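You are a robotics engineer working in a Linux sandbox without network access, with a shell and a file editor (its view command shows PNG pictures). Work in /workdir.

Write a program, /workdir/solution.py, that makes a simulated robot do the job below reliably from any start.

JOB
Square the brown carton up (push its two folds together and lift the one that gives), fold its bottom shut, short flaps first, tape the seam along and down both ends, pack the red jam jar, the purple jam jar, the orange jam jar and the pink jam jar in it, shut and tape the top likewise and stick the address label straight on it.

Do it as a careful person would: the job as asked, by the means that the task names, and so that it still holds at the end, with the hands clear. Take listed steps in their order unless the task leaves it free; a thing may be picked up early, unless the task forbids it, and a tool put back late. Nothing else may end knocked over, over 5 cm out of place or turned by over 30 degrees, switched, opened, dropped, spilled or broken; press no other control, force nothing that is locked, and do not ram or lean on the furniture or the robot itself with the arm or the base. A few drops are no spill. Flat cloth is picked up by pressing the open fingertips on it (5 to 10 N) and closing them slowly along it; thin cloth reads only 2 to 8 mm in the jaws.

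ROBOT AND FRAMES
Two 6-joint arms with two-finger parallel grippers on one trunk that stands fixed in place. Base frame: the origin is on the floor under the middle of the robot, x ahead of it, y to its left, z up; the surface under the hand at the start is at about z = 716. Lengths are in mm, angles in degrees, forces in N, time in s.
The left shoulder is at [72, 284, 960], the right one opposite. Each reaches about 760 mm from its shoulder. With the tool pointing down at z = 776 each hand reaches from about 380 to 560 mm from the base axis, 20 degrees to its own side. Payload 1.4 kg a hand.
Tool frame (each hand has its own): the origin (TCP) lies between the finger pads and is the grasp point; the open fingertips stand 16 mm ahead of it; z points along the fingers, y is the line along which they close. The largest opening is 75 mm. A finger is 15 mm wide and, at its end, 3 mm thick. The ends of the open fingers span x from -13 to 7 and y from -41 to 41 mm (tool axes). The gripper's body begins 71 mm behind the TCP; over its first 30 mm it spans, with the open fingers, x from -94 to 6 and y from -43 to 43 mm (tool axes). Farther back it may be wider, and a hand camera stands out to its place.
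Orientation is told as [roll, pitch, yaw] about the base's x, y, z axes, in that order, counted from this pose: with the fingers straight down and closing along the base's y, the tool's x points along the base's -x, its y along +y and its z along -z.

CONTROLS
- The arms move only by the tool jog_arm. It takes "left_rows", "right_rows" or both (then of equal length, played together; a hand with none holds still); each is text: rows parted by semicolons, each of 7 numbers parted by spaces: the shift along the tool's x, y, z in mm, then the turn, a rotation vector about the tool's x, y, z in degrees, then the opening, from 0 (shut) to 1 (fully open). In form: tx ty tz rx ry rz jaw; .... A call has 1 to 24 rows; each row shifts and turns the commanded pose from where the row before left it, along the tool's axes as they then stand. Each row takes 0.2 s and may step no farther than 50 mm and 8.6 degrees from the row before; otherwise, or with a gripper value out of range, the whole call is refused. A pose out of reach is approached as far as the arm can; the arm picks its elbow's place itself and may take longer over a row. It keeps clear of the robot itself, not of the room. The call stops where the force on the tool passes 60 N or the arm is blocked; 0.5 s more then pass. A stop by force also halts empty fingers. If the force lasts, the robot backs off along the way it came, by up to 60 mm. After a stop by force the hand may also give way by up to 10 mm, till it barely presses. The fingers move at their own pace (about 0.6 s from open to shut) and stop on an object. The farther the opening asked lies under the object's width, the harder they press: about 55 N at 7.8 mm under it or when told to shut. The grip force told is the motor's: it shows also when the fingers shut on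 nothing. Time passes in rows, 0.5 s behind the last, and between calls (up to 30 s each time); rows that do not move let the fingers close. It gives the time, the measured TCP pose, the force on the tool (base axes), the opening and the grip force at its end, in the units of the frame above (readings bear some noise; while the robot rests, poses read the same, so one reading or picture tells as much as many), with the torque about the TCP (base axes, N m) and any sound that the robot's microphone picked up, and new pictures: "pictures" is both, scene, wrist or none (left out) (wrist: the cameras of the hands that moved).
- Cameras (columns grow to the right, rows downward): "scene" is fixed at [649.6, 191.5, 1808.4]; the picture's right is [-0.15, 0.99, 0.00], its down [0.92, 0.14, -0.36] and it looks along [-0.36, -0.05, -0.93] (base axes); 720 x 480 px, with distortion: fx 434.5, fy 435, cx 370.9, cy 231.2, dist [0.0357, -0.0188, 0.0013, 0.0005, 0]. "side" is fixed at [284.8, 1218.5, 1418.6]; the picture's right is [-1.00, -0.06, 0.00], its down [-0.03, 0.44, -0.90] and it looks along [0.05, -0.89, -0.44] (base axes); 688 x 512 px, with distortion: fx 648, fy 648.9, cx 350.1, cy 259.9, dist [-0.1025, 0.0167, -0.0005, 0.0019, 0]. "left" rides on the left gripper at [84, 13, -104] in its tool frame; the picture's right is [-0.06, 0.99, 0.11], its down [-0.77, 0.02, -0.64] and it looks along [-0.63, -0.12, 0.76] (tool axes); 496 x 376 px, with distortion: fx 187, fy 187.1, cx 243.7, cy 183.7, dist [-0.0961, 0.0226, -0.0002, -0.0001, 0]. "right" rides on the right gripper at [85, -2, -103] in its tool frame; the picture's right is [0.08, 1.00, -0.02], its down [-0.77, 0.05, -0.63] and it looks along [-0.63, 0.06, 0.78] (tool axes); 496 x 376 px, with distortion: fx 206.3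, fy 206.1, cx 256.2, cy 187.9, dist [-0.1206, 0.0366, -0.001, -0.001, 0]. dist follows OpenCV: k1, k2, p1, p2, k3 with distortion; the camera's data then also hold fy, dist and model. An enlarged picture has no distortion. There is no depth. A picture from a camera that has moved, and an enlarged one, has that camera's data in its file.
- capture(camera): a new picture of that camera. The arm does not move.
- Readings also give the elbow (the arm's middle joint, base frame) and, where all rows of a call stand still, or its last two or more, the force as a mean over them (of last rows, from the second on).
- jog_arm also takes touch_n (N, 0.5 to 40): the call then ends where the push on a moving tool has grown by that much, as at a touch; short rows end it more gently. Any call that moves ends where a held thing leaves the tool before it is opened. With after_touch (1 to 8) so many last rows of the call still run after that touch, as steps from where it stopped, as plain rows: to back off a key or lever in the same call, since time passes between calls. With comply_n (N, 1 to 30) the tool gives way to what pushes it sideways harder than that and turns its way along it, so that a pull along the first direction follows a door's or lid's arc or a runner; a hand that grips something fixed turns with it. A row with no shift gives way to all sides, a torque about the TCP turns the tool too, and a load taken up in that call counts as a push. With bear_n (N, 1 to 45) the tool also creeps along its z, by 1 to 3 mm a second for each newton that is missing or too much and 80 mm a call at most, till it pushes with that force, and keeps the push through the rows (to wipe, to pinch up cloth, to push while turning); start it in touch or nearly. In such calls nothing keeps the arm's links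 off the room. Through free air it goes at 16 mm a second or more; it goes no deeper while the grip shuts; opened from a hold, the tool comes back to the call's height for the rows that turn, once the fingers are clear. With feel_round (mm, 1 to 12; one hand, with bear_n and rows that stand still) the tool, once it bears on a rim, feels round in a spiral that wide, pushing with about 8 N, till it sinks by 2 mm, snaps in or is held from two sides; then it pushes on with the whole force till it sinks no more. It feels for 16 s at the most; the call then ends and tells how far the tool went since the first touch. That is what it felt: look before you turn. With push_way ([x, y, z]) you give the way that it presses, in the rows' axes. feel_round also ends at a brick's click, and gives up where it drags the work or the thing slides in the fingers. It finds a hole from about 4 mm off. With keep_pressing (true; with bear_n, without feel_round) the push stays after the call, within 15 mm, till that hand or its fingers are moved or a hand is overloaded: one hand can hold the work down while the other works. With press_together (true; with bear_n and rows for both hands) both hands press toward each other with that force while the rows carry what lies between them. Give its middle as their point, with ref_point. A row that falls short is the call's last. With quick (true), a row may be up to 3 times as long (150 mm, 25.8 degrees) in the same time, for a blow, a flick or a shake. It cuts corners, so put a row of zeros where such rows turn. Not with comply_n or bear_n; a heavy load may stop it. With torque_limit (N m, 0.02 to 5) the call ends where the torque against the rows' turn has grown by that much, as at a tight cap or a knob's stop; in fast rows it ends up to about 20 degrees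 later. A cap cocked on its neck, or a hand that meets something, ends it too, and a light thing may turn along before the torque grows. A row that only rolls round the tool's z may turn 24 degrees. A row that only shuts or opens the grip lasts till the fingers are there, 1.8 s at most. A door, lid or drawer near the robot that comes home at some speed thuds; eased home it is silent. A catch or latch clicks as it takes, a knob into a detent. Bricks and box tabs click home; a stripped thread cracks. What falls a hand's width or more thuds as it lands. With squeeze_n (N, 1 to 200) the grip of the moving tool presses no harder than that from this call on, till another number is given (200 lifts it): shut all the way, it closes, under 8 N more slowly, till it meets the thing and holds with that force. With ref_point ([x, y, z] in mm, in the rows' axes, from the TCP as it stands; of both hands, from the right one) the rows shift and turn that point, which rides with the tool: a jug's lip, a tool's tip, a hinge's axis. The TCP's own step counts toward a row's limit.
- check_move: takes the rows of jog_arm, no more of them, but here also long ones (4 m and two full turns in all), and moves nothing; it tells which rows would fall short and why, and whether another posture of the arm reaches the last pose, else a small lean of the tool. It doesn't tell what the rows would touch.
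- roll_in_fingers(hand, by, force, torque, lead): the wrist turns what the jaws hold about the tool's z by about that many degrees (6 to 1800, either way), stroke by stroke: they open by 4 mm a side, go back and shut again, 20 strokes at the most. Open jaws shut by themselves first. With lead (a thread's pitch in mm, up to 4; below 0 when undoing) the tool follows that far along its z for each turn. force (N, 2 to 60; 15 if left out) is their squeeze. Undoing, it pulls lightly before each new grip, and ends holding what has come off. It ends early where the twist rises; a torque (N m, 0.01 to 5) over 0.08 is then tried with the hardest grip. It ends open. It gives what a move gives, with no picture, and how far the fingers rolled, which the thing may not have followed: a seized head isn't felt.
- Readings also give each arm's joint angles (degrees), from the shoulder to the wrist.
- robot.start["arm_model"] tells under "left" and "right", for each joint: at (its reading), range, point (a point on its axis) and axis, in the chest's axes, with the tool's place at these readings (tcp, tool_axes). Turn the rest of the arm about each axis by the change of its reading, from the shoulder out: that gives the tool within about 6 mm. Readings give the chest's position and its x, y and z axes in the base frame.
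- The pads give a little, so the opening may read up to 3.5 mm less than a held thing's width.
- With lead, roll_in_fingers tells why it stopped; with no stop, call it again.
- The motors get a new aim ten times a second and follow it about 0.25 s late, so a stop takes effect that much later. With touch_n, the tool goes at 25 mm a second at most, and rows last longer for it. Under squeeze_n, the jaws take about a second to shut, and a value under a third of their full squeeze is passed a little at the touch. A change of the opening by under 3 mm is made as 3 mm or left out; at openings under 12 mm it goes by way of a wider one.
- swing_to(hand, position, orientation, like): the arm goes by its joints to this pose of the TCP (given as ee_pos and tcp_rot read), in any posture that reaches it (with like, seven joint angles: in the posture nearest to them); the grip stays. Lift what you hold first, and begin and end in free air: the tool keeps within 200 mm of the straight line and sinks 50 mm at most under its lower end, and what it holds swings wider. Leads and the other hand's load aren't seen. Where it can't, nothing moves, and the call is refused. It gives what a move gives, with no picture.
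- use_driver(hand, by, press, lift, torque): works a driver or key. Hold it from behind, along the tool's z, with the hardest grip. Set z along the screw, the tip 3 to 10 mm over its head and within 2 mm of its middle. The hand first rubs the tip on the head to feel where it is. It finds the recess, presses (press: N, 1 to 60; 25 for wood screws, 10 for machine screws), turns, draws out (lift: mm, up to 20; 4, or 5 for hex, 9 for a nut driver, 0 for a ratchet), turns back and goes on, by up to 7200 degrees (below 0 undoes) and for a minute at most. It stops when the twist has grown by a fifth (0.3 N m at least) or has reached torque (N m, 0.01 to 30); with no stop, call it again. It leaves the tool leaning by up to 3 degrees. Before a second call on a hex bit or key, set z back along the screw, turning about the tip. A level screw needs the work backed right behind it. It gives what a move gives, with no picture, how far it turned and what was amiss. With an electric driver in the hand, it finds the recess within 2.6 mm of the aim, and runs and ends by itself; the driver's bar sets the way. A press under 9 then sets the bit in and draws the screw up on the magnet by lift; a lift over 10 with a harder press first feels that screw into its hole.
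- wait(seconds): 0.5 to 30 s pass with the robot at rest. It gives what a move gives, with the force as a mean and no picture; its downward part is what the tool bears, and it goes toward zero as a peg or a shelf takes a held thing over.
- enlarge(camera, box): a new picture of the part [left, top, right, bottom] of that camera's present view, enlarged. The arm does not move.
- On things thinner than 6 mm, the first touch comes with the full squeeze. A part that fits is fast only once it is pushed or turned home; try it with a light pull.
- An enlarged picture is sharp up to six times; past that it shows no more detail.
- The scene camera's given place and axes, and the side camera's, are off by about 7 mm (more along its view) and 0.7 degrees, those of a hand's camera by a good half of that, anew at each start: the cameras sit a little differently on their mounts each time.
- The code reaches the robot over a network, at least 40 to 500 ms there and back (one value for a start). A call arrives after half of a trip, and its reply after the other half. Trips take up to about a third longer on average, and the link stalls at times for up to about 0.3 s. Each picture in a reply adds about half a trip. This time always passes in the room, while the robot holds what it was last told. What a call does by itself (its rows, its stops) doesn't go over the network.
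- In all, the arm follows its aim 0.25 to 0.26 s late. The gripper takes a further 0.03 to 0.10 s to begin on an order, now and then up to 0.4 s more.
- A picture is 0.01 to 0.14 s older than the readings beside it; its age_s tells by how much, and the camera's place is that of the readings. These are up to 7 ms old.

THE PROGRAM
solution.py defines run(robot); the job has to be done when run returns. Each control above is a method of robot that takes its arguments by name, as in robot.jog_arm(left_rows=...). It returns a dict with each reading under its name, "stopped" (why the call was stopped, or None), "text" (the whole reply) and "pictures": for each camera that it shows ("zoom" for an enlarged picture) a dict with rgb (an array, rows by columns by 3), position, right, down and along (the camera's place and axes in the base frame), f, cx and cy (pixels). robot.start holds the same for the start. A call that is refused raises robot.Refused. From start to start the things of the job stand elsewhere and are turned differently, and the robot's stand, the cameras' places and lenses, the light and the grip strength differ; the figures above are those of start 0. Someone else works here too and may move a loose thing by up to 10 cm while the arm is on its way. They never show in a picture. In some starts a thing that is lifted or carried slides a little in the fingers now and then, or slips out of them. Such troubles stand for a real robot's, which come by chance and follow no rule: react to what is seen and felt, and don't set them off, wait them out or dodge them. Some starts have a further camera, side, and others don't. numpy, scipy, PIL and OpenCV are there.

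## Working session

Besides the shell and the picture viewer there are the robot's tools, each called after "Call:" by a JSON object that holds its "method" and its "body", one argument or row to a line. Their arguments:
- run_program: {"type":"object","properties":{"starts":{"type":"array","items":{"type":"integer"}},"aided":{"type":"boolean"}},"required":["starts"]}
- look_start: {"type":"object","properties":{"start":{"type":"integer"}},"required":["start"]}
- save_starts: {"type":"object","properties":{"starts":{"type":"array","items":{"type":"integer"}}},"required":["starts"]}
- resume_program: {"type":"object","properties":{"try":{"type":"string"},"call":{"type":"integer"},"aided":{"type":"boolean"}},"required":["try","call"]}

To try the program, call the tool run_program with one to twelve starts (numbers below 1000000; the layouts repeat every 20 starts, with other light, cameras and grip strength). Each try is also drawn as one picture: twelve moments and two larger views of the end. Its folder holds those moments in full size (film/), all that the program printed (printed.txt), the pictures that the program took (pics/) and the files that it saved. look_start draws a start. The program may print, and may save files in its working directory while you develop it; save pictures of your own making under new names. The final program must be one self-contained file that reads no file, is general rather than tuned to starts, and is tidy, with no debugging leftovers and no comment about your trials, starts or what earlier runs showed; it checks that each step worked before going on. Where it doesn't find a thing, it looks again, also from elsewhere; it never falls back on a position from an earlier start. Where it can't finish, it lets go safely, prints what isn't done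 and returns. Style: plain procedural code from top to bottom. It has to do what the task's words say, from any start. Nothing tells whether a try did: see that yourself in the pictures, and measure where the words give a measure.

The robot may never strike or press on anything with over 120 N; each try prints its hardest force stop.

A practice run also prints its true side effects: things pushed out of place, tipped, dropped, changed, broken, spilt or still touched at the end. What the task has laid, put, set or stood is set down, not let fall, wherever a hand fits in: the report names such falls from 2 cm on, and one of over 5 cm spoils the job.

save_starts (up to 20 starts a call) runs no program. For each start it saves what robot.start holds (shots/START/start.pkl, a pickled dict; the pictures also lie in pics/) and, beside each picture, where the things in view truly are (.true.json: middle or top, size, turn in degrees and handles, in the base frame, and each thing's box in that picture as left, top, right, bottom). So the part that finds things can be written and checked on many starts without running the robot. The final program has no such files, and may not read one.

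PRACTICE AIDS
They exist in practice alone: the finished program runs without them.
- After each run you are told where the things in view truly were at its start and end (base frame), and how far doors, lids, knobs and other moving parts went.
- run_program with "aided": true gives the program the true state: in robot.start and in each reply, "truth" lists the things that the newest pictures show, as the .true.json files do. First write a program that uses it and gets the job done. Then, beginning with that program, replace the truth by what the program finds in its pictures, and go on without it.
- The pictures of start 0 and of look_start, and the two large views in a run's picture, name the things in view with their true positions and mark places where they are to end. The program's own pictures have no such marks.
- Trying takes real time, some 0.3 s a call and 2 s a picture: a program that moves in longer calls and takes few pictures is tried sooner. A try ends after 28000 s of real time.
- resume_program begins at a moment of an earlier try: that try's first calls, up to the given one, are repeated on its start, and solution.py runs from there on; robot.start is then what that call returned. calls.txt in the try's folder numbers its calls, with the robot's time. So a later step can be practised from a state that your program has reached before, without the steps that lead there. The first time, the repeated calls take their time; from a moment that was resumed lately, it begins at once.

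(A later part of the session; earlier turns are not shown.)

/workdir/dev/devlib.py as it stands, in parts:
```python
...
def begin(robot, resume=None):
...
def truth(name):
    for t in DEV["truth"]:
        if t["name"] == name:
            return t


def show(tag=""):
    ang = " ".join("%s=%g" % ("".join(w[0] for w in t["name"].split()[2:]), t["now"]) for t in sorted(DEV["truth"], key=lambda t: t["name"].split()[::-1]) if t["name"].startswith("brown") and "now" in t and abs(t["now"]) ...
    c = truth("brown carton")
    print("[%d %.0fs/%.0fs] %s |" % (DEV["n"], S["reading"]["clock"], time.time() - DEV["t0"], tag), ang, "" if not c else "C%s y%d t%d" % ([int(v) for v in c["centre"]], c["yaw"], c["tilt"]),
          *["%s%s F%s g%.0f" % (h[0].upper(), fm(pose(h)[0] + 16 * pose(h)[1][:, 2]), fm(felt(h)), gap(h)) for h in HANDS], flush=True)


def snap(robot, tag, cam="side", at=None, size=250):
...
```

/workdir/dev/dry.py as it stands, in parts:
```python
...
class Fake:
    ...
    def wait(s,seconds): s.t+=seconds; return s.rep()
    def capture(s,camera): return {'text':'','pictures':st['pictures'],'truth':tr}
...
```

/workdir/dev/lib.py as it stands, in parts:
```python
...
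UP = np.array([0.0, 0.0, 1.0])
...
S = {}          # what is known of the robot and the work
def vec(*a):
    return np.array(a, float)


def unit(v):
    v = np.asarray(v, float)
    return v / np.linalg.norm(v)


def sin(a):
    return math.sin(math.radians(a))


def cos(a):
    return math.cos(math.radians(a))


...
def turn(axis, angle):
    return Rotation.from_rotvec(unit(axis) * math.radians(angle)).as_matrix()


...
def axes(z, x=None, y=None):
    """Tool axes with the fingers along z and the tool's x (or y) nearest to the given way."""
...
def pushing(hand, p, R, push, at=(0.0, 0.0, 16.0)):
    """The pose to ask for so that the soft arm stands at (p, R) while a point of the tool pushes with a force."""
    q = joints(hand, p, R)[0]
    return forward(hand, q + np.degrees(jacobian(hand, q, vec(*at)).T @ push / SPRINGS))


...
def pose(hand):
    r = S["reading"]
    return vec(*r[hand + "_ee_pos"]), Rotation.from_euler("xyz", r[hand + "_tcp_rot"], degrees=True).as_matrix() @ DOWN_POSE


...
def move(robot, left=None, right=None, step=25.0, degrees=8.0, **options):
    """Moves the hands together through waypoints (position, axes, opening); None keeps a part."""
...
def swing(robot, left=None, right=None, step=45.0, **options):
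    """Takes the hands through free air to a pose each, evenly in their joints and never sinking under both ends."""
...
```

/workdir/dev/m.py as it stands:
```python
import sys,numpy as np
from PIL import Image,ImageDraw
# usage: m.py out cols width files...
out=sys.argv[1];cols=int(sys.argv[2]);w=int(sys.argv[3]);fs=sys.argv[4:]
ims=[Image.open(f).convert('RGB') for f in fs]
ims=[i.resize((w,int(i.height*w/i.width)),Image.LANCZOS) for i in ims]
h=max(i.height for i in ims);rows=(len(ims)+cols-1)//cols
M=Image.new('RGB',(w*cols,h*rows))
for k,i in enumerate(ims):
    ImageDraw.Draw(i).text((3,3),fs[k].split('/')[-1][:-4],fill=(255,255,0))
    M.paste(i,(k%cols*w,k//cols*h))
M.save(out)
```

```bash
cd /workdir && for r in 004 005 006 007 008; do echo == $r; grep -E '^\[' runs/${r}_*/printed.txt | cut -c1-190 | head -24; done; python3 - <<'E'
import json
l=[json.loads(x) for x in open('/workdir/runs/014_start8/truth.jsonl')]
for t in l[0]['truth']:
    print(t)
E
```

```text
== 004
[6 6s/9s] above | bbf=0 lbf=0 rbf=0 btf=0 ltf=0 bw=178 lw=2 rw=2 C[413, -35, 726] y-88 t0 L e[1 0 2] F[-2  1  0] g0 R e[1 0 2] F[-3  0  1] g0
[412.1  76.1 738.3]
[ 423.5 -298.1  740.5]
[8 9s/14s] down | bbf=0 lbf=0 rbf=0 btf=0 ltf=0 bw=178 lw=2 rw=2 C[413, -35, 726] y-88 t0 L e[1 0 1] F[0 0 0] g0 R e[ 1 -1  0] F[ 2 -2  1] g0
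[12 12s/20s] pushed | bbf=0 lbf=0 rbf=0 ltf=0 rtf=0 bw=178 lw=2 rw=2 C[414, -33, 727] y-89 t1 L e[1 0 3] F[0 0 0] g0 R e[ 0 -3 -2] F[1 0 0] g0
[13 14s/23s] arc 20 | bbf=0 lbf=0 rbf=0 ltf=0 rtf=0 bw=178 lw=2 rw=2 C[414, -32, 726] y-89 t0 L e[1 0 3] F[0 0 1] g0 R e[ 0 -3 -5] F[ 0  0 -1] g0
[14 16s/25s] arc 40 | bbf=0 lbf=0 rbf=0 ltf=0 rtf=0 bw=178 lw=2 rw=2 C[414, -32, 726] y-89 t0 L e[1 0 3] F[0 0 0] g0 R e[-1 -3 -5] F[ 3 -1 -1] g0
[15 18s/27s] arc 60 | bbf=0 fbf=0 lbf=0 rbf=0 ltf=0 bw=178 lw=2 rw=2 C[414, -32, 726] y-89 t0 L e[1 0 3] F[0 1 0] g0 R e[-1 -1 -3] F[-3  1  0] g0
[16 20s/29s] arc 80 | bbf=0 fbf=0 lbf=0 ftf=0 ltf=0 bw=178 lw=2 rw=2 C[414, -32, 726] y-89 t0 L e[1 0 3] F[0 0 0] g0 R e[-1 -2 -5] F[0 0 0] g0
[17 23s/31s] arc 100 | bbf=0 fbf=0 lbf=0 ftf=0 ltf=0 bw=178 lw=2 rw=2 C[414, -32, 726] y-89 t0 L e[1 0 3] F[1 0 1] g0 R e[-2 -1 -3] F[-4 -2  0] g0
[18 25s/33s] arc 120 | bbf=0 fbf=0 lbf=0 ftf=0 ltf=0 bw=178 lw=2 rw=2 C[414, -32, 726] y-89 t0 L e[1 0 3] F[0 1 0] g0 R e[ 1 -1 -2] F[-2 -3  0] g0
[21 28s/38s] released | fbf=0 lbf=0 rbf=0 ftf=0 ltf=0 bw=178 lw=2 rw=2 C[414, -32, 726] y-89 t0 L e[1 0 3] F[0 1 1] g0 R e[-2 -1 -5] F[2 2 0] g0
[22 28s/40s] later | fbf=0 lbf=0 rbf=0 ftf=0 ltf=0 bw=178 lw=2 rw=2 C[414, -32, 726] y-89 t0 L e[1 0 3] F[0 1 1] g0 R e[-2 -1 -5] F[2 2 0] g0
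== 005
[  28.   807.1 1136.2]
[409.2  77.5 743.8]
[ 420.6 -298.1  725.5]
[13 16s/19s] down | bbf=0 lbf=0 rbf=0 btf=0 ltf=0 bw=178 lw=2 rw=2 C[413, -35, 726] y-88 t0 L e[0 1 0] F[0 0 0] g0 R e[-2 -1  0] F[0 0 0] g0
[14 18s/21s] pushed | bbf=0 lbf=0 rbf=0 btf=0 ltf=0 bw=178 lw=2 rw=2 C[413, -32, 726] y-88 t0 L e[1 2 2] F[-2  2  0] g0 R e[ -1 -10  -2] F[ 2 -3  3] g0
[16 20s/25s] arc 20 | fbf=0 lbf=0 rbf=0 ftf=0 ltf=0 bw=178 lw=2 rw=2 C[412, -21, 726] y-89 t0 L e[1 2 2] F[-1  2  0] g0 R e[-4 -5 -4] F[ 2  0 -1] g0
[17 22s/27s] arc 40 | fbf=0 lbf=0 rbf=0 ftf=0 ltf=0 bw=178 lw=2 rw=2 C[412, -21, 726] y-89 t0 L e[1 2 2] F[-2  1  0] g0 R e[-2 -3 -5] F[-1  1 -2] g0
[18 25s/29s] arc 60 | fbf=0 lbf=0 rbf=0 ftf=0 ltf=0 bw=178 lw=2 rw=2 C[412, -21, 726] y-89 t0 L e[1 2 2] F[-1  1  1] g0 R e[-2 -2 -4] F[0 0 0] g0
[19 27s/31s] arc 80 | bbf=0 fbf=0 lbf=0 ftf=0 ltf=0 bw=178 lw=2 rw=2 C[412, -21, 726] y-89 t0 L e[1 2 2] F[-1  1  0] g0 R e[ 0 -2  0] F[-1  0  0] g0
[21 29s/33s] released | fbf=0 lbf=0 rbf=0 ftf=0 ltf=0 bw=178 lw=2 rw=2 C[412, -21, 726] y-89 t0 L e[1 2 2] F[-1  0  1] g0 R e[-4 -1 -4] F[-2  0 -1] g0
[22 29s/36s] later | fbf=0 lbf=0 rbf=0 ftf=0 ltf=0 bw=178 lw=2 rw=2 C[412, -21, 726] y-89 t0 L e[1 2 2] F[-1  0  1] g0 R e[-4 -1 -4] F[-2  0 -1] g0
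== 006
[2 5s/4s] down | bbf=0 lbf=0 rbf=0 btf=0 ltf=0 bw=178 lw=2 rw=2 C[413, -35, 726] y-88 t0 L e[3 0 6] F[-4  3  4] g0 R e[2 0 9] F[ 0 -1  8] g0
[3 7s/7s] pushed | lbf=0 rbf=0 btf=0 ftf=0 ltf=0 bw=178 lw=2 rw=2 C[412, -35, 726] y-88 t0 L e[-1  5  1] F[-4  3  2] g0 R e[  3 -16   1] F[ 1 -3  2] g0
[4 9s/11s] arc 20 | lbf=0 rbf=0 btf=0 ftf=0 ltf=0 bw=178 lw=2 rw=2 C[412, -34, 737] y-88 t6 L e[-1  6  1] F[0 3 3] g0 R e[  4 -23  -5] F[-1 -4  0] g0
[5 11s/14s] arc 40 | lbf=0 rbf=0 btf=0 ftf=0 ltf=0 bw=178 lw=2 rw=2 C[411, -26, 749] y-87 t13 L e[-2 11  0] F[0 3 2] g0 R e[  4 -32  -3] F[ 2 -9  1] g0
[6 13s/18s] arc 60 | lbf=0 rbf=0 btf=0 ftf=0 ltf=0 bw=178 lw=2 rw=2 C[412, -24, 758] y-87 t19 L e[-2 11  0] F[-2  2  2] g0 R e[  7 -55   1] F[  0 -11   2] g0
[7 16s/22s] arc 80 | lbf=0 rbf=0 btf=0 ftf=0 ltf=0 bw=178 lw=2 rw=2 C[412, -21, 765] y-87 t23 L e[-2 11  0] F[-1  4  3] g0 R e[  8 -87   7] F[ -1 -18   6] g0
[8 18s/25s] arc 100 | lbf=0 rbf=0 btf=0 ftf=0 ltf=0 bw=178 lw=2 rw=2 C[413, -20, 768] y-86 t25 L e[-2 12  0] F[0 4 4] g0 R e[  13 -123   19] F[  0 -24  10] g0
[10 20s/31s] released | fbf=0 lbf=0 rbf=0 ftf=0 ltf=0 bw=178 lw=2 rw=2 C[409, -32, 726] y-89 t0 L e[-1  8  0] F[0 1 1] g0 R e[-2 -3 -3] F[-1  0  0] g0
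[11 20s/37s] later | fbf=0 lbf=0 rbf=0 ftf=0 ltf=0 bw=178 lw=2 rw=2 C[409, -34, 726] y-89 t0 L e[-1  8  0] F[0 1 1] g0 R e[-2 -3 -3] F[-1  0  0] g0
== 007
[3 6s/7s] push 5 0 | lbf=0 rbf=0 btf=0 ftf=0 ltf=0 bw=178 lw=2 rw=2 C[412, -35, 726] y-88 t0 L(413,57,728) F(0,-3,-0) g0 R(421,-282,726) F(-0,4,-1) g0
[4 8s/10s] push 10 0 | lbf=0 rbf=0 btf=0 ftf=0 ltf=0 bw=178 lw=2 rw=2 C[411, -33, 726] y-88 t0 L(411,57,727) F(0,-8,0) g0 R(422,-280,726) F(-0,8,-1) g0
[5 10s/14s] push 20 0 | lbf=0 rbf=0 btf=0 ftf=0 ltf=0 bw=178 lw=2 rw=2 C[412, -34, 726] y-87 t0 L(412,53,729) F(0,-18,0) g0 R(423,-277,727) F(-1,18,-1) g0
[6 11s/16s] push 20 8 | lbf=0 rbf=0 btf=0 ftf=0 ltf=0 bw=178 lw=2 rw=2 C[412, -34, 727] y-87 t1 L(412,53,729) F(0,-18,0) g0 R(423,-277,731) F(-1,17,1) g0
[7 13s/19s] push 30 8 | lbf=0 rbf=0 btf=0 ftf=0 ltf=0 bw=178 lw=2 rw=2 C[413, -34, 728] y-87 t1 L(413,49,730) F(0,-27,1) g0 R(423,-275,735) F(-1,28,-1) g0
[8 14s/22s] push 40 8 | bbf=0 lbf=0 rbf=0 btf=0 ltf=0 bw=178 lw=2 rw=2 C[411, -34, 726] y-87 t0 L(399,68,724) F(-4,-41,-27) g0 R(425,-290,729) F(-14,24,-6) g0
[10 20s/32s] push 40 20 | fbf=0 lbf=0 rbf=0 ftf=0 ltf=0 bw=178 lw=2 rw=2 C[403, -24, 726] y-107 t0 L(431,53,730) F(-0,-57,-17) g0 R(327,-262,734) F(-8,53,12) g0
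[11 24s/39s] push 20 20 | bbf=0 fbf=0 lbf=0 rbf=0 ltf=0 bw=178 lw=2 rw=2 C[399, -16, 736] y-96 t3 L(409,71,739) F(-2,-38,-20) g0 R(371,-265,749) F(-11,32,-2) g0
[15 26s/45s] released | fbf=0 lbf=0 rbf=0 btf=0 ftf=0 ltf=0 bw=178 lw=2 C[392, -19, 726] y-88 t0 L(359,106,769) F(-2,-19,-31) g0 R(413,-299,804) F(-8,13,-30) g0
== 008
[3 6s/6s] push 4 | bw=178 lw=2 rw=2 C[412, -21, 726] y-88 t0 L(414,47,732) F(-0,-1,0) g0 R(419,-269,735) F(0,1,-1) g0
[4 9s/9s] push 27 | bw=178 lw=2 rw=2 C[412, -8, 726] y-89 t0 L(414,-59,801) F(-0,0,0) g0 R(390,-165,776) F(-0,0,0) g0
[-0.03]
[6 13s/15s] push 4 | bw=178 lw=2 rw=2 C[411, 8, 726] y-88 t0 L(415,72,733) F(-0,0,0) g0 R(414,-242,737) F(0,1,0) g0
[7 15s/17s] push 27 | bw=178 lw=2 rw=2 C[411, 13, 726] y-88 t0 L(410,-28,798) F(0,-1,-0) g0 R(392,-141,781) F(0,1,-1) g0
[-0.03, 0.03]
[9 19s/23s] push 4 | bw=178 lw=2 rw=2 C[412, 14, 729] y-89 t2 L(410,98,735) F(0,-2,-3) g0 R(420,-227,733) F(0,2,-4) g0
[10 22s/26s] push 27 | bw=178 lw=2 rw=2 C[416, 44, 726] y-92 t0 L(412,-4,793) F(-0,-1,-0) g0 R(414,-101,757) F(0,1,-1) g0
[-0.03]
[12 26s/32s] push 4 | bw=178 lw=2 rw=2 C[416, 34, 729] y-92 t2 L(423,129,727) F(-0,-1,-0) g0 R(409,-190,733) F(0,1,-2) g0
[13 29s/36s] push 27 | bw=178 lw=2 rw=2 C[415, -13, 726] y-92 t0 L(425,-9,772) F(-0,-1,-0) g0 R(422,-65,765) F(0,0,-0) g0
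[-0.03, 0.03]
[15 33s/41s] push 4 | bw=178 lw=2 rw=2 C[415, -16, 726] y-92 t0 L(420,70,731) F(-0,-0,0) g0 R(406,-247,743) F(0,1,-1) g0
[16 36s/43s] push 27 | bw=178 lw=2 rw=2 C[415, -16, 726] y-92 t0 L(408,-34,791) F(-0,0,0) g0 R(391,-149,784) F(-0,1,-0) g0
[0.03, -0.03]
[18 38s/47s] released | bw=178 lw=2 rw=2 C[415, -16, 726] y-92 t0 L(419,97,821) F(0,1,1) g0 R(404,-272,761) F(0,-1,1) g0
{'name': 'brown carton', 'centre': [493.0, 55.0, 728.0], 'size': [200.0, 96.0, 4.0], 'yaw': -92.0, 'tilt': 0, 'foot_top_z': [726.0, 730.0]}
{'name': 'jam jar', 'centre': [404.0, -410.0, 764.0], 'size': [50.0, 50.0, 65.0], 'yaw': 81.0, 'tilt': 0, 'foot_top_z': [732.0, 797.0]}
{'name': 'brown carton inside', 'top': [451.0, 57.0, 805.0], 'size': [188.0, 138.0], 'yaw': -92.0}
{'name': 'jam jar', 'centre': [425.0, -314.0, 764.0], 'size': [50.0, 50.0, 65.0], 'yaw': 14.0, 'tilt': 0, 'foot_top_z': [732.0, 797.0]}
{'name': 'jam jar', 'centre': [522.0, -363.0, 764.0], 'size': [50.0, 50.0, 65.0], 'yaw': -23.0, 'tilt': 0, 'foot_top_z': [732.0, 797.0]}
{'name': 'jam jar', 'centre': [469.0, -422.0, 764.0], 'size': [50.0, 50.0, 65.0], 'yaw': -18.0, 'tilt': 0, 'foot_top_z': [732.0, 797.0]}
{'name': 'address label', 'centre': [417.0, 453.0, 802.0], 'size': [76.0, 114.0, 0.0], 'yaw': -76.0, 'tilt': 0, 'foot_top_z': [801.0, 802.0]}
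{'name': 'brown carton front bottom flap', 'centre': [407.0, 59.0, 728.0], 'handles': [[379.0, 92.0, 728.0]], 'moves': 'turns', 'axis': [0.04, 1.0, 0.0], 'pivot': [445.0, 57.0, 728.0], 'now': -0.0, 'shut_open': [90.0, 0.0]}
{'name': 'brown carton left bottom flap', 'centre': [412.0, 84.0, 735.0], 'handles': [[381.0, 61.0, 735.0]], 'moves': 'turns', 'axis': [-0.04, -1.0, 0.03], 'pivot': [450.0, 82.0, 735.0], 'now': 0.4, 'shut_open': [90.0, 0.0]}
{'name': 'brown carton right wall', 'centre': [487.0, -120.0, 731.0], 'moves': 'turns', 'axis': [-1.0, 0.04, 0.0], 'pivot': [489.0, -45.0, 730.0], 'now': 2.0, 'shut_open': [90.0, 0.0]}
{'name': 'brown carton right bottom flap', 'centre': [404.0, -116.0, 731.0], 'handles': [[375.0, -91.0, 730.0]], 'moves': 'turns', 'axis': [0.04, 1.0, -0.03], 'pivot': [442.0, -118.0, 731.0], 'now': -0.0, 'shut_open': [90.0, 0.0]}
{'name': 'brown carton back wall', 'centre': [488.0, -94.0, 737.0], 'moves': 'turns', 'axis': [-1.0, 0.04, 0.0], 'pivot': [484.0, -194.0, 735.0], 'now': 178.0, 'shut_open': [90.0, 0.0]}
{'name': 'brown carton back bottom flap', 'centre': [401.0, -91.0, 737.0], 'handles': [[370.0, -122.0, 737.0]], 'moves': 'turns', 'axis': [-0.04, -1.0, 0.0], 'pivot': [439.0, -92.0, 737.0], 'now': 0.0, 'shut_open': [90.0, 0.0]}
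{'name': 'brown carton right top flap', 'centre': [569.0, -123.0, 731.0], 'handles': [[599.0, -124.0, 731.0]], 'moves': 'turns', 'axis': [-0.04, -1.0, 0.03], 'pivot': [531.0, -121.0, 731.0], 'now': -0.0, 'shut_open': [90.0, 0.0]}
{'name': 'brown carton left wall', 'centre': [494.0, 81.0, 735.0], 'moves': 'turns', 'axis': [-1.0, 0.04, 0.0], 'pivot': [491.0, 6.0, 736.0], 'now': 2.0, 'shut_open': [90.0, 0.0]}
{'name': 'brown carton back top flap', 'centre': [574.0, -98.0, 737.0], 'handles': [[604.0, -99.0, 737.0]], 'moves': 'turns', 'axis': [0.04, 1.0, 0.0], 'pivot': [536.0, -96.0, 737.0], 'now': 0.0, 'shut_open': [90.0, 0.0]}
```

```bash
cd /workdir && cat dev/e4.py; cat runs/010_start8/calls.txt | cut -c1-150 | head -8; grep -E '^\[' runs/014_*/printed.txt | cut -c1-190; grep -E '^\[' runs/013_*/printed.txt | cut -c1-190; ls runs/005_start17/my runs/014_start8/my
```

```text
def tip(p,R,at=(0,0,16)): return p-R@vec(*at)
def run(robot):
    robot=begin(robot)
    zt=726
    c=vec(490,56,zt); u=vec(cos(-92),sin(-92),0); v=np.cross(UP,u)
    RL=axes(-UP*cos(28)+v*sin(28),x=-u)
    RR=axes(-UP-u*0.3+v*0.1,x=-v)
    pl=c+u*25-v*140; pr=c+u*262-v*25
    swing(robot,left=(tip(pl+UP*100,RL),RL,0.0),right=(tip(pr+UP*100,RR),RR,0.0))
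    move(robot,left=(tip(pl-UP*8,RL),RL),right=(tip(pr+UP*25,RR),RR),step=15)
    z0=pose('left')[0][2]; show('table')
    a=S['aim']['left'][0].copy(); a[2]=z0+8
    move(robot,left=(a+v*4,),step=5); print(pose('left')[0][2]-z0)
    a[2]+=5.5-(pose('left')[0][2]-z0)
    move(robot,left=(a+v*30,),step=5); print(pose('left')[0][2]-z0); show('against')
    p=pose('left')[0]; p[2]=z0+2
    move(robot,left=pushing('left',p,RL,-UP*10),step=5); print(pose('left')[0][2]-z0); show('pressed')
    snap(robot,'lip','left')
    c=c+v*8; pr=pr+v*8
    move(robot,right=[(tip(pr-UP*3,RR),),(tip(pr-u*35-UP*3,RR),)],step=6); show('pushed')
    hinge=c+u*99-v*30
    for a0 in range(0,45,15):
        move(robot,right=[(tip(hinge+125*(u*cos(a)+UP*sin(a)),RR),) for a in range(a0+5,a0+16,5)],step=8)
        show('arc %d'%(a0+15)); print(fm(felt('right'),1))
    snap(robot,'up','side',c+u*75,300)
    move(robot,right=(S['aim']['right'][0]+u*90,))
    show('released')
    robot.wait(seconds=3); show('later')
1 3.0 s jog_arm
2 5.3 s jog_arm
3 6.6 s jog_arm
4 8.4 s jog_arm
5 11.1 s jog_arm
6 11.2 s capture
7 14.3 s jog_arm
8 16.2 s jog_arm
[5 11s/10s] before | bw=178 lw=2 rw=2 C[493, 55, 728] y-92 t0 L(367,35,726) F(0,0,-1) g0 R(457,-204,754) F(-0,0,-1) g0
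[6 12s/12s] on | bw=178 lw=2 rw=2 C[502, 54, 728] y-94 t0 L(379,36,727) F(1,0,-1) g0 R(457,-204,754) F(-0,0,-1) g0
[7 15s/17s] pressed | bw=178 lw=2 rw=2 C[502, 54, 728] y-94 t0 L(374,38,719) F(1,0,-12) g0 R(457,-204,754) F(-0,0,-1) g0
[9 20s/24s] pushed | bw=178 lw=2 rw=2  L(373,39,718) F(1,0,-12) g0 R(381,-158,732) F(1,2,-2) g0
[10 21s/26s] arc 5 | bw=178 lw=2 rw=2  L(373,39,718) F(1,0,-12) g0 R(383,-154,743) F(-0,-0,2) g0
[11 22s/27s] arc 10 | bw=178 lw=2 rw=2  L(373,39,718) F(1,0,-12) g0 R(383,-151,757) F(-0,-0,1) g0
[12 23s/29s] arc 15 | bw=178 lw=2 rw=2  L(373,39,718) F(1,0,-12) g0 R(383,-149,770) F(0,-0,1) g0
[13 25s/30s] arc 20 | bw=178 lw=2 rw=2  L(373,39,718) F(1,0,-12) g0 R(384,-145,783) F(0,0,0) g0
[14 26s/32s] arc 25 | bw=178 lw=2 rw=2  L(373,39,718) F(1,0,-12) g0 R(384,-139,796) F(0,0,-0) g0
[15 27s/33s] arc 30 | bw=178 lw=2 rw=2  L(373,39,718) F(1,0,-12) g0 R(382,-131,808) F(0,-0,0) g0
[16 28s/34s] arc 35 | bw=178 lw=2 rw=2  L(373,39,718) F(1,0,-12) g0 R(383,-125,819) F(0,-0,-0) g0
[17 30s/35s] arc 40 | bw=178 lw=2 rw=2  L(373,39,718) F(1,0,-12) g0 R(385,-117,829) F(0,-0,0) g0
[19 32s/38s] released | bw=178 lw=2 rw=2  L(373,39,718) F(1,0,-12) g0 R(379,-209,828) F(0,-0,0) g0
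[20 32s/42s] later | bw=178 lw=2 rw=2  L(373,39,718) F(1,0,-12) g0 R(379,-209,828) F(0,-0,0) g0
[5 10s/10s] on | bw=178 lw=2 rw=2 C[495, 55, 728] y-92 t0 L(378,34,730) F(3,-0,-5) g0 R(457,-204,754) F(-0,0,-1) g0
[6 14s/16s] pressed | bw=178 lw=2 rw=2 C[495, 55, 728] y-92 t0 L(376,36,728) F(2,-0,-19) g0 R(457,-204,754) F(-0,0,-1) g0
[8 18s/24s] pushed | bw=178 lw=2 rw=2  L(377,37,728) F(2,-0,-19) g0 R(375,-186,729) F(1,9,-7) g0
[9 19s/26s] arc 8 | bbf=-4.2 fbf=-1.6 lbf=2 rbf=4.4 bw=178 lw=2 rw=2  L(377,37,728) F(2,-0,-19) g0 R(375,-186,737) F(-1,6,4) g0
[10 21s/29s] arc 16 | bw=178 lw=2 rw=2  L(376,37,728) F(2,-0,-19) g0 R(377,-151,771) F(-0,1,1) g0
[11 22s/31s] arc 24 | bw=178 lw=2 rw=2  L(376,37,728) F(2,-0,-19) g0 R(378,-142,790) F(-0,-0,2) g0
[12 24s/33s] arc 32 | bw=178 lw=2 rw=2  L(376,37,728) F(2,-0,-19) g0 R(379,-132,810) F(0,-0,1) g0
[13 25s/36s] arc 40 | bw=178 lw=2 rw=2  L(376,37,728) F(2,-0,-19) g0 R(380,-119,828) F(0,-0,0) g0
[14 27s/38s] arc 48 | bw=178 lw=2 rw=2  L(376,37,728) F(2,-0,-19) g0 R(380,-103,844) F(0,-0,0) g0
[16 29s/42s] released | bw=178 lw=2 rw=2  L(376,37,728) F(2,-0,-19) g0 R(377,-189,845) F(0,-1,0) g0
[17 29s/47s] later | bw=178 lw=2 rw=2  L(376,37,728) F(2,-0,-19) g0 R(377,-189,845) F(0,-1,0) g0
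runs/005_start17/my:
003.pose
003_y1_side.pkl
003_y1_side.png
006.pose
006_x1_side.pkl
006_x1_side.png
009.pose
009_x0_side.pkl
009_x0_side.png
015_down_right.pkl
015_down_right.png
020_up_side.pkl
020_up_side.png
023_rel_side.pkl
023_rel_side.png

runs/014_start8/my:
008_lip_left.pkl
008_lip_left.png
018_up_side.pkl
018_up_side.png
```

```bash
cd /workdir && python3 dev/m.py out/a.png 2 700 runs/005_start17/my/003_y1_side.png runs/005_start17/my/006_x1_side.png runs/014_start8/my/008_lip_left.png runs/005_start17/my/009_x0_side.png
```

```text
(no output)
```

View /workdir/out/a.png

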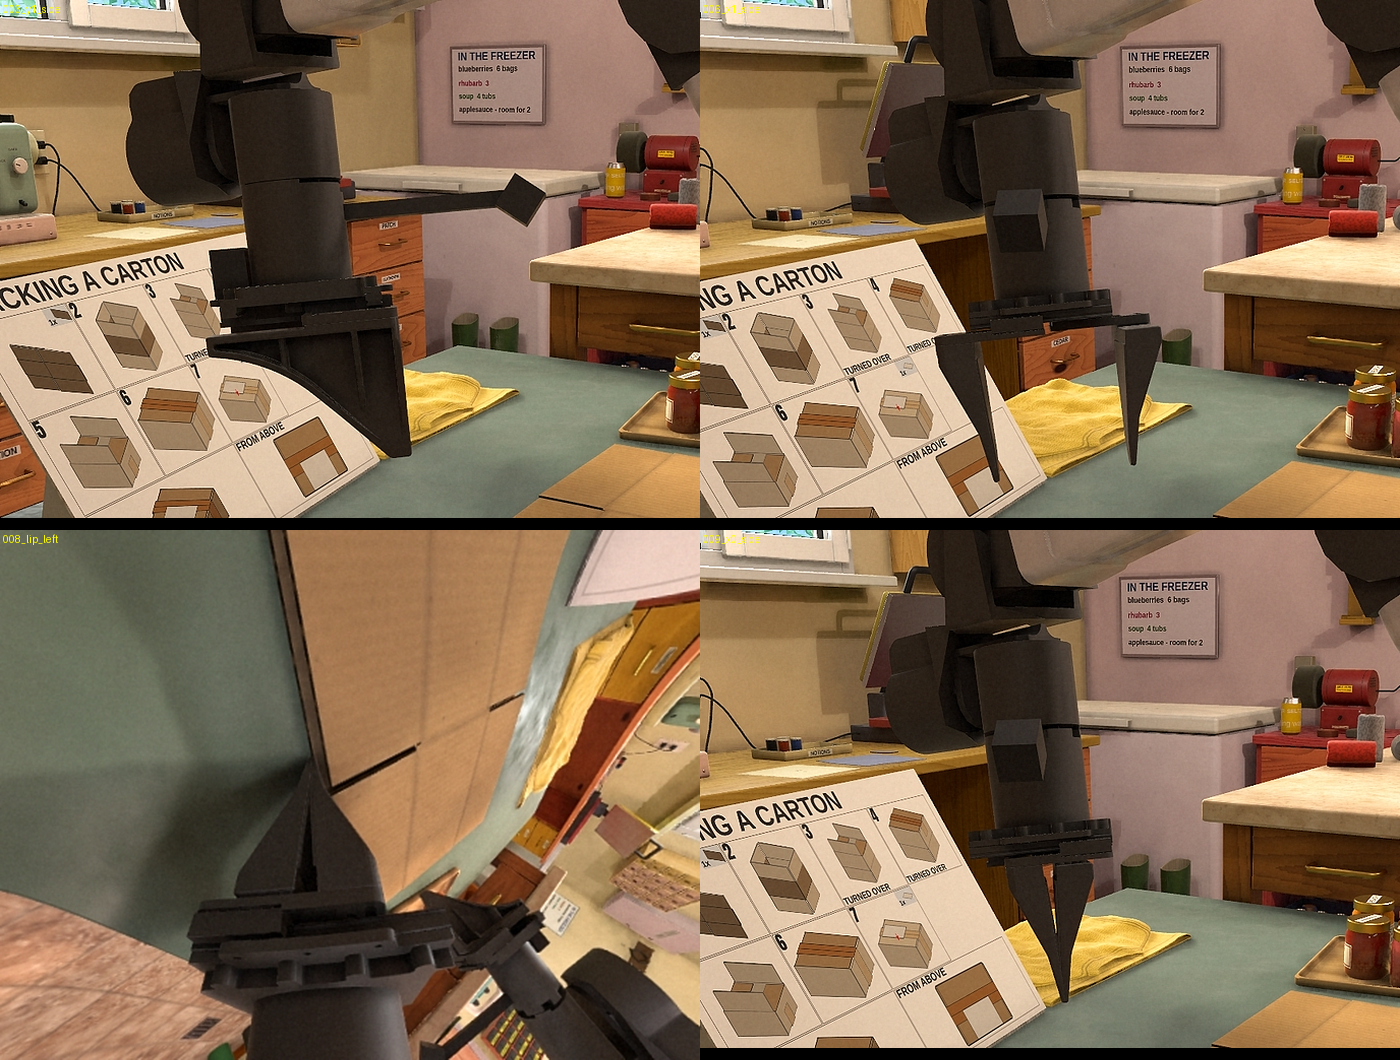

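```bash
cd /workdir && cat > dev/e6.py <<'E'
def tip(p,R,at=(0,0,16)): return p-R@vec(*at)
def frame():
    t=truth('brown carton'); u=vec(cos(t['yaw']),sin(t['yaw']),0)
    return vec(*t['centre'][:2],726),u,np.cross(UP,u)
def run(robot):
    robot=begin(robot)
    c=vec(490,56,726); u=vec(cos(-92),sin(-92),0); v=np.cross(UP,u)
    f=turn(UP,18)@v
    RL=axes(-UP*cos(22)+f*sin(22),x=f)
    RR=axes(-UP*cos(28)-u*sin(28),x=-v)
    heel=(-8,0,16)
    pl=c+u*25-v*152; pr=c+u*268-v*108
    swing(robot,left=(tip(pl+UP*60,RL,heel),RL,0.0),right=(tip(pr+UP*100,RR),RR,0.0))
    move(robot,left=pushing('left',tip(pl,RL,heel),RL,-UP*4),right=(tip(pr+UP*25,RR),RR),step=15)
    show('table')
    move(robot,left=pushing('left',tip(pl+v*28,RL,heel),RL,-UP*4+v*2),step=5); show('against')
    p=pose('left')[0]
    move(robot,left=pushing('left',p,RL,-UP*18+v*2),step=5); show('pressed')
    snap(robot,'lip','left')
    snap(robot,'lip','side',p,60)
    robot.capture(camera='side')
    c,u,v=frame()
    pr=c+u*262-v*108
    move(robot,right=[(tip(pr-UP*1,RR),),pushing('right',tip(pr-u*15,RR),RR,-u*6-UP)],step=10); show('pushed')
    hinge=c+u*99-v*108
    for a in range(5,41,5):
        move(robot,right=pushing('right',tip(hinge+146*(u*cos(a)+UP*sin(a)),RR),RR,-u*6),step=6)
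        show('arc %d'%(a))
    snap(robot,'up','side',c+u*75,300)
    move(robot,right=(S['aim']['right'][0]+u*90,RR))
    show('released')
    robot.wait(seconds=3); show('later')
E
./mk dev/e6.py && python3 dev/dry.py 8
```

```text
dry time 34
```

Call:
{"method": "run_program", "body": {
  "starts": [8],
  "aided": true
}}

```text
start 8: the program ran to its end; ended at 32 s after 19 calls; force stops 0; side effects: none; picture: runs/015_start8/film.png
truly, at the start (base frame, mm): brown carton middle [490.0, 56.0, 728.0], turned -92.0 degrees; jam jar middle [404.0, -410.0, 764.0], turned 81.0 degrees; brown carton inside top [448.0, 58.0, 805.0], turned -92.0 degrees; jam jar middle [425.0, -314.0, 764.0], turned 14.0 degrees; jam jar middle [522.0, -363.0, 764.0], turned -23.0 degrees; jam jar middle [469.0, -422.0, 764.0], turned -18.0 degrees; address label middle [417.0, 453.0, 802.0], turned -76.0 degrees; hand towel middle [326.0, -770.0, 887.0], its own corners [[190.0, -1007.0, 887.0], [488.0, -983.0, 887.0], [457.0, -541.0, 887.0], [159.0, -565.0, 887.0]], 100% lying open; soap bar drawer middle [352.0, -704.0, 782.0], slid to 0.0 (shut 0.0, open 270.0); label feeder middle [442.0, 459.0, 764.0], turned -76.0 degrees; red tape gun middle [457.0, 305.0, 755.0], turned -5.0 degrees; jar tray middle [469.0, -369.0, 733.0], turned -112.0 degrees; brown carton left bottom flap middle [408.0, 84.0, 735.0], turned to 0.0 degrees (shut 90.0, open 0.0)
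truly, at the end (base frame, mm): brown carton middle [500.0, 72.0, 728.0], turned -96.0 degrees; jam jar middle [404.0, -410.0, 764.0], turned 81.0 degrees; brown carton inside top [458.0, 76.0, 805.0], turned -96.0 degrees; jam jar middle [425.0, -314.0, 764.0], turned 14.0 degrees; jam jar middle [522.0, -363.0, 764.0], turned -23.0 degrees; jam jar middle [469.0, -422.0, 764.0], turned -18.0 degrees; address label middle [417.0, 453.0, 802.0], turned -76.0 degrees; brown carton front bottom flap middle [414.0, 80.0, 728.0], turned to 0.0 degrees (shut 90.0, open 0.0); brown carton left bottom flap middle [420.0, 105.0, 735.0], turned to 0.0 degrees (shut 90.0, open 0.0); brown carton back bottom flap middle [399.0, -69.0, 737.0], turned to -0.0 degrees (shut 90.0, open 0.0); brown carton right bottom flap middle [401.0, -94.0, 731.0], turned to 0.2 degrees (shut 90.0, open 0.0); brown carton left wall middle [502.0, 97.0, 735.0], turned to 2.0 degrees (shut 90.0, open 0.0); brown carton back wall middle [485.0, -77.0, 737.0], turned to 178.0 degrees (shut 90.0, open 0.0); brown carton right wall middle [483.0, -102.0, 731.0], turned to 2.0 degrees (shut 90.0, open 0.0); jar tray middle [469.0, -369.0, 733.0], turned -112.0 degrees; brown carton right top flap middle [565.0, -110.0, 731.0], turned to -0.0 degrees (shut 90.0, open 0.0)
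truly, parts that move: soap bar drawer slides from 0 (shut) to 270 (open) mm: 0 at the start, 0 to 0 on the way, 0 at the end; brown carton left bottom flap turns from 90 (shut) to 0 (open) degrees: 0 at the start, 0 to 0 on the way, 0 at the end; brown carton front bottom flap turns from 90 (shut) to 0 (open) degrees: 0 at the start, 0 to 0 on the way, 0 at the end; brown carton back bottom flap turns from 90 (shut) to 0 (open) degrees: 0 at the start, 0 to 0 on the way, -0 at the end; brown carton right bottom flap turns from 90 (shut) to 0 (open) degrees: -0 at the start, -0 to 0.2 on the way, 0.2 at the end; brown carton left wall turns from 90 (shut) to 0 (open) degrees: 2 at the start, 2 to 2 on the way, 2 at the end; brown carton right wall turns from 90 (shut) to 0 (open) degrees: 2 at the start, 2 to 2 on the way, 2 at the end; brown carton back wall turns from 90 (shut) to 0 (open) degrees: 178 at the start, 178 to 178 on the way, 178 at the end
[2 6s/6s] table | bw=178 lw=2 rw=2 C[490, 56, 728] y-92 t0 L(335,43,722) F(2,0,-3) g0 R(375,-208,754) F(-0,1,-2) g0
[3 9s/8s] against | bw=178 lw=2 rw=2 C[490, 56, 728] y-92 t0 L(341,44,722) F(11,0,-11) g0 R(376,-209,754) F(-0,1,-2) g0
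[4 13s/13s] pressed | bw=178 lw=2 rw=2 C[490, 56, 728] y-92 t0 L(338,45,720) F(3,0,-18) g0 R(376,-209,754) F(-0,1,-2) g0
[8 16s/21s] pushed | bw=178 lw=2 rw=2 C[499, 70, 728] y-95 t0 L(338,45,720) F(3,0,-18) g0 R(373,-169,734) F(0,1,-1) g0
[9 17s/23s] arc 5 | bw=178 lw=2 rw=2 C[500, 72, 728] y-96 t0 L(338,45,720) F(3,0,-18) g0 R(373,-163,747) F(0,-0,1) g0
[10 18s/24s] arc 10 | bw=178 lw=2 rw=2 C[500, 72, 728] y-96 t0 L(338,45,720) F(3,0,-18) g0 R(373,-162,761) F(0,0,-0) g0
[11 20s/26s] arc 15 | bw=178 lw=2 rw=2 C[500, 72, 728] y-96 t0 L(338,45,720) F(3,0,-18) g0 R(373,-158,773) F(0,0,0) g0
[12 21s/27s] arc 20 | bw=178 lw=2 rw=2 C[500, 72, 728] y-96 t0 L(338,45,720) F(3,0,-18) g0 R(373,-154,784) F(-0,-1,1) g0
[13 22s/28s] arc 25 | bw=178 lw=2 rw=2 C[500, 72, 728] y-96 t0 L(338,45,720) F(3,0,-18) g0 R(374,-148,796) F(-0,-1,1) g0
[14 23s/30s] arc 30 | bw=178 lw=2 rw=2 C[500, 72, 728] y-96 t0 L(338,45,720) F(3,0,-18) g0 R(374,-143,808) F(0,-1,1) g0
[15 25s/31s] arc 35 | bw=178 lw=2 rw=2 C[500, 72, 728] y-96 t0 L(338,45,720) F(3,0,-18) g0 R(376,-136,819) F(0,-0,0) g0
[16 26s/33s] arc 40 | bw=178 lw=2 rw=2 C[500, 72, 728] y-96 t0 L(338,45,720) F(3,0,-18) g0 R(377,-129,831) F(0,0,-0) g0
[18 28s/36s] released | bw=178 lw=2 rw=2 C[500, 72, 728] y-96 t0 L(338,45,720) F(3,0,-18) g0 R(371,-215,831) F(0,-1,1) g0
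[19 28s/39s] later | bw=178 lw=2 rw=2 C[500, 72, 728] y-96 t0 L(338,45,720) F(3,0,-18) g0 R(371,-215,831) F(0,-1,1) g0
```

```bash
cd /workdir && cat > dev/e6.py <<'E'
def tip(p,R,at=(0,0,16)): return p-R@vec(*at)
def frame():
    t=truth('brown carton'); u=vec(cos(t['yaw']),sin(t['yaw']),0)
    return vec(*t['centre'][:2],726),u,np.cross(UP,u)
def run(robot):
    robot=begin(robot,('015_start8',4))
    c,u,v=frame()
    RR=axes(-UP*cos(20)-u*sin(20),x=-v)
    RD=axes(-UP*cos(15)+unit(v-u)*sin(15),x=-v-u)
    pd=c+u*45+v*15
    move(robot,right=[(tip(pd+u*60+UP*50,RD),RD),(tip(pd+UP*25,RD),RD),pushing('right',tip(pd+UP*8,RD),RD,-UP*4)],step=15); show('on')
    move(robot,right=pushing('right',tip(pd+UP*8-v*30,RD),RD,-UP*4-v*4),step=6); show('dragged')
    c,u,v=frame()
    pr=c+u*262-v*108
    move(robot,right=[(pose('right')[0]+UP*30,RD),(tip(pr+UP*30,RR),RR)]); show('off')
    snap(robot,'lip','left')
    snap(robot,'lip','side',pose('left')[0],60)
    robot.capture(camera='side')
    move(robot,right=[(tip(pr+UP*1,RR),),pushing('right',tip(pr-u*15+UP,RR),RR,-u*6)],step=6); show('pushed')
    hinge=c+u*99-v*108
    for a in range(5,31,5):
        move(robot,right=pushing('right',tip(hinge+146*(u*cos(a)+UP*sin(a)),RR),RR,-u*6),step=6)
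        show('arc %d'%(a))
    snap(robot,'up','side',c+u*75,300)
    move(robot,right=(S['aim']['right'][0]+u*90,RR))
    show('released')
E
./mk dev/e6.py && python3 dev/dry.py 8
```

```text
   !! ARMS call 6 8 / 11 -8
   !! ARMS call 7 0 / 11 5
dry time 27
```

Call:
{"method": "resume_program", "body": {
  "try": "015_start8",
  "call": 4,
  "aided": true
}}

```text
start 8: the program ran to its end; ended at 44 s after 16 calls; force stops 1, the hardest at 64 N; side effects: none; picture: runs/016_start8/film.png
truly, at the start (base frame, mm): brown carton middle [490.0, 56.0, 728.0], turned -92.0 degrees; jam jar middle [404.0, -410.0, 764.0], turned 81.0 degrees; brown carton inside top [448.0, 58.0, 805.0], turned -92.0 degrees; jam jar middle [425.0, -314.0, 764.0], turned 14.0 degrees; jam jar middle [522.0, -363.0, 764.0], turned -23.0 degrees; jam jar middle [469.0, -422.0, 764.0], turned -18.0 degrees; address label middle [417.0, 453.0, 802.0], turned -76.0 degrees; hand towel middle [326.0, -770.0, 887.0], its own corners [[190.0, -1007.0, 887.0], [488.0, -983.0, 887.0], [457.0, -541.0, 887.0], [159.0, -565.0, 887.0]], 100% lying open; soap bar drawer middle [352.0, -704.0, 782.0], slid to 0.0 (shut 0.0, open 270.0); label feeder middle [442.0, 459.0, 764.0], turned -76.0 degrees; red tape gun middle [457.0, 305.0, 755.0], turned -5.0 degrees; jar tray middle [469.0, -369.0, 733.0], turned -112.0 degrees; brown carton left bottom flap middle [408.0, 84.0, 735.0], turned to 0.0 degrees (shut 90.0, open 0.0)
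truly, at the end (base frame, mm): jam jar middle [404.0, -410.0, 764.0], turned 81.0 degrees; brown carton inside top [429.0, 69.0, 805.0], turned -95.0 degrees; jam jar middle [425.0, -314.0, 764.0], turned 14.0 degrees; jam jar middle [522.0, -363.0, 764.0], turned -23.0 degrees; jam jar middle [469.0, -422.0, 764.0], turned -18.0 degrees; address label middle [417.0, 453.0, 802.0], turned -76.0 degrees; brown carton right bottom flap middle [375.0, -103.0, 731.0], turned to -0.0 degrees (shut 90.0, open 0.0); brown carton back bottom flap middle [373.0, -77.0, 737.0], turned to 0.0 degrees (shut 90.0, open 0.0); brown carton right wall middle [457.0, -109.0, 731.0], turned to 2.0 degrees (shut 90.0, open 0.0); brown carton back wall middle [459.0, -84.0, 737.0], turned to 178.0 degrees (shut 90.0, open 0.0); jar tray middle [469.0, -369.0, 733.0], turned -112.0 degrees; brown carton front bottom flap middle [385.0, 72.0, 728.0], turned to 0.0 degrees (shut 90.0, open 0.0); brown carton left bottom flap middle [391.0, 97.0, 735.0], turned to 0.0 degrees (shut 90.0, open 0.0); brown carton right top flap middle [539.0, -116.0, 731.0], turned to -0.0 degrees (shut 90.0, open 0.0); brown carton back top flap middle [545.0, -91.0, 737.0], turned to 0.0 degrees (shut 90.0, open 0.0); brown carton left wall middle [473.0, 90.0, 735.0], turned to 2.0 degrees (shut 90.0, open 0.0)
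truly, parts that move: soap bar drawer slides from 0 (shut) to 270 (open) mm: 0 at the start, 0 to 0 on the way, 0 at the end; brown carton left bottom flap turns from 90 (shut) to 0 (open) degrees: 0 at the start, 0 to 0 on the way, 0 at the end; brown carton front bottom flap turns from 90 (shut) to 0 (open) degrees: 0 at the start, 0 to 0 on the way, 0 at the end; brown carton back bottom flap turns from 90 (shut) to 0 (open) degrees: 0 at the start, 0 to 0 on the way, 0 at the end; brown carton right bottom flap turns from 90 (shut) to 0 (open) degrees: -0 at the start, -0 to -0 on the way, -0 at the end; brown carton left wall turns from 90 (shut) to 0 (open) degrees: 2 at the start, 2 to 2 on the way, 2 at the end; brown carton right wall turns from 90 (shut) to 0 (open) degrees: 2 at the start, 2 to 2 on the way, 2 at the end; brown carton back wall turns from 90 (shut) to 0 (open) degrees: 178 at the start, 178 to 178 on the way, 178 at the end
[5 18s/19s] on | bw=178 lw=2 rw=2 C[490, 56, 728] y-92 t0 L(338,45,720) F(3,0,-18) g0 R(499,4,737) F(1,2,-6) g0
   !! ARMS call 6 8 / 11 -8
[6 21s/24s] dragged | bw=178 lw=2 rw=2 C[469, 62, 728] y-91 t0 L(338,45,720) F(3,0,-18) g0 R(474,10,736) F(-4,1,-5) g0
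   !! ARMS call 7 0 / 13 4
   [7] stopped in row 13 (right hand): the force on the tool passed its limit at 64 N (the readings are from after the stop) (hand on the
[7 24s/29s] off | bw=178 lw=2 rw=2 C[464, 60, 728] y-91 t0 L(295,-102,725) F(8,11,-11) g0 R(497,-84,801) F(0,0,0) g0
[12 34s/42s] pushed | bw=178 lw=2 rw=2  L(295,-100,726) F(9,9,-14) g0 R(350,-174,742) F(2,8,-10) g0
[13 36s/44s] arc 5 | bw=178 lw=2 rw=2  L(295,-100,726) F(9,9,-14) g0 R(350,-170,749) F(3,7,-7) g0
[14 37s/45s] arc 10 | bw=178 lw=2 rw=2  L(295,-100,726) F(9,9,-14) g0 R(349,-168,761) F(3,7,-6) g0
[15 38s/46s] arc 15 | bw=178 lw=2 rw=2  L(295,-100,726) F(9,9,-14) g0 R(350,-165,773) F(3,6,-6) g0
[16 39s/48s] arc 20 | bw=178 lw=2 rw=2  L(295,-100,726) F(9,9,-14) g0 R(350,-159,787) F(2,6,-6) g0
[17 41s/49s] arc 25 | bw=178 lw=2 rw=2  L(295,-100,726) F(9,9,-14) g0 R(348,-153,799) F(2,6,-5) g0
[18 42s/50s] arc 30 | bw=178 lw=2 rw=2  L(295,-100,726) F(9,9,-14) g0 R(348,-148,810) F(2,6,-5) g0
[20 44s/53s] released | bw=178 lw=2 rw=2  L(295,-100,726) F(9,9,-14) g0 R(358,-238,813) F(2,5,-7) g0
```

```bash
cd /workdir && cat > dev/e6.py <<'E'
def tip(p,R,at=(0,0,16)): return p-R@vec(*at)
def frame():
    t=truth('brown carton'); u=vec(cos(t['yaw']),sin(t['yaw']),0)
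    return vec(*t['centre'][:2],726),u,np.cross(UP,u)
def run(robot):
    robot=begin(robot,('014_start8',6))
    c,u,v=frame()
    a=S['aim']['left'][0]
    move(robot,left=[(a+v*4-UP*5,),(a+v*3-UP*18,)],step=3); show('pressed')
    c,u,v=frame()
    snap(robot,'lip','left')
    robot.capture(camera='side')
    RR=axes(-UP*cos(12)-u*sin(12),x=-v)
    pr=c+u*265-v*110
    move(robot,right=[(tip(pr+UP*25,RR),RR),(tip(pr-UP*3,RR),),pushing('right',tip(pr-u*15-UP*2,RR),RR,-u*6)],step=8); show('pushed')
    hinge=c+u*99-v*110
    for a in range(5,31,5):
        move(robot,right=pushing('right',tip(hinge+148*(u*cos(a)+UP*sin(a)),RR),RR,-u*8),step=6)
        show('arc %d'%(a))
    snap(robot,'up','side',c+u*75,300)
    move(robot,right=(S['aim']['right'][0]+u*90,RR))
    show('released')
E
./mk dev/e6.py && python3 dev/dry.py 8
```

```text
dry time 19
```

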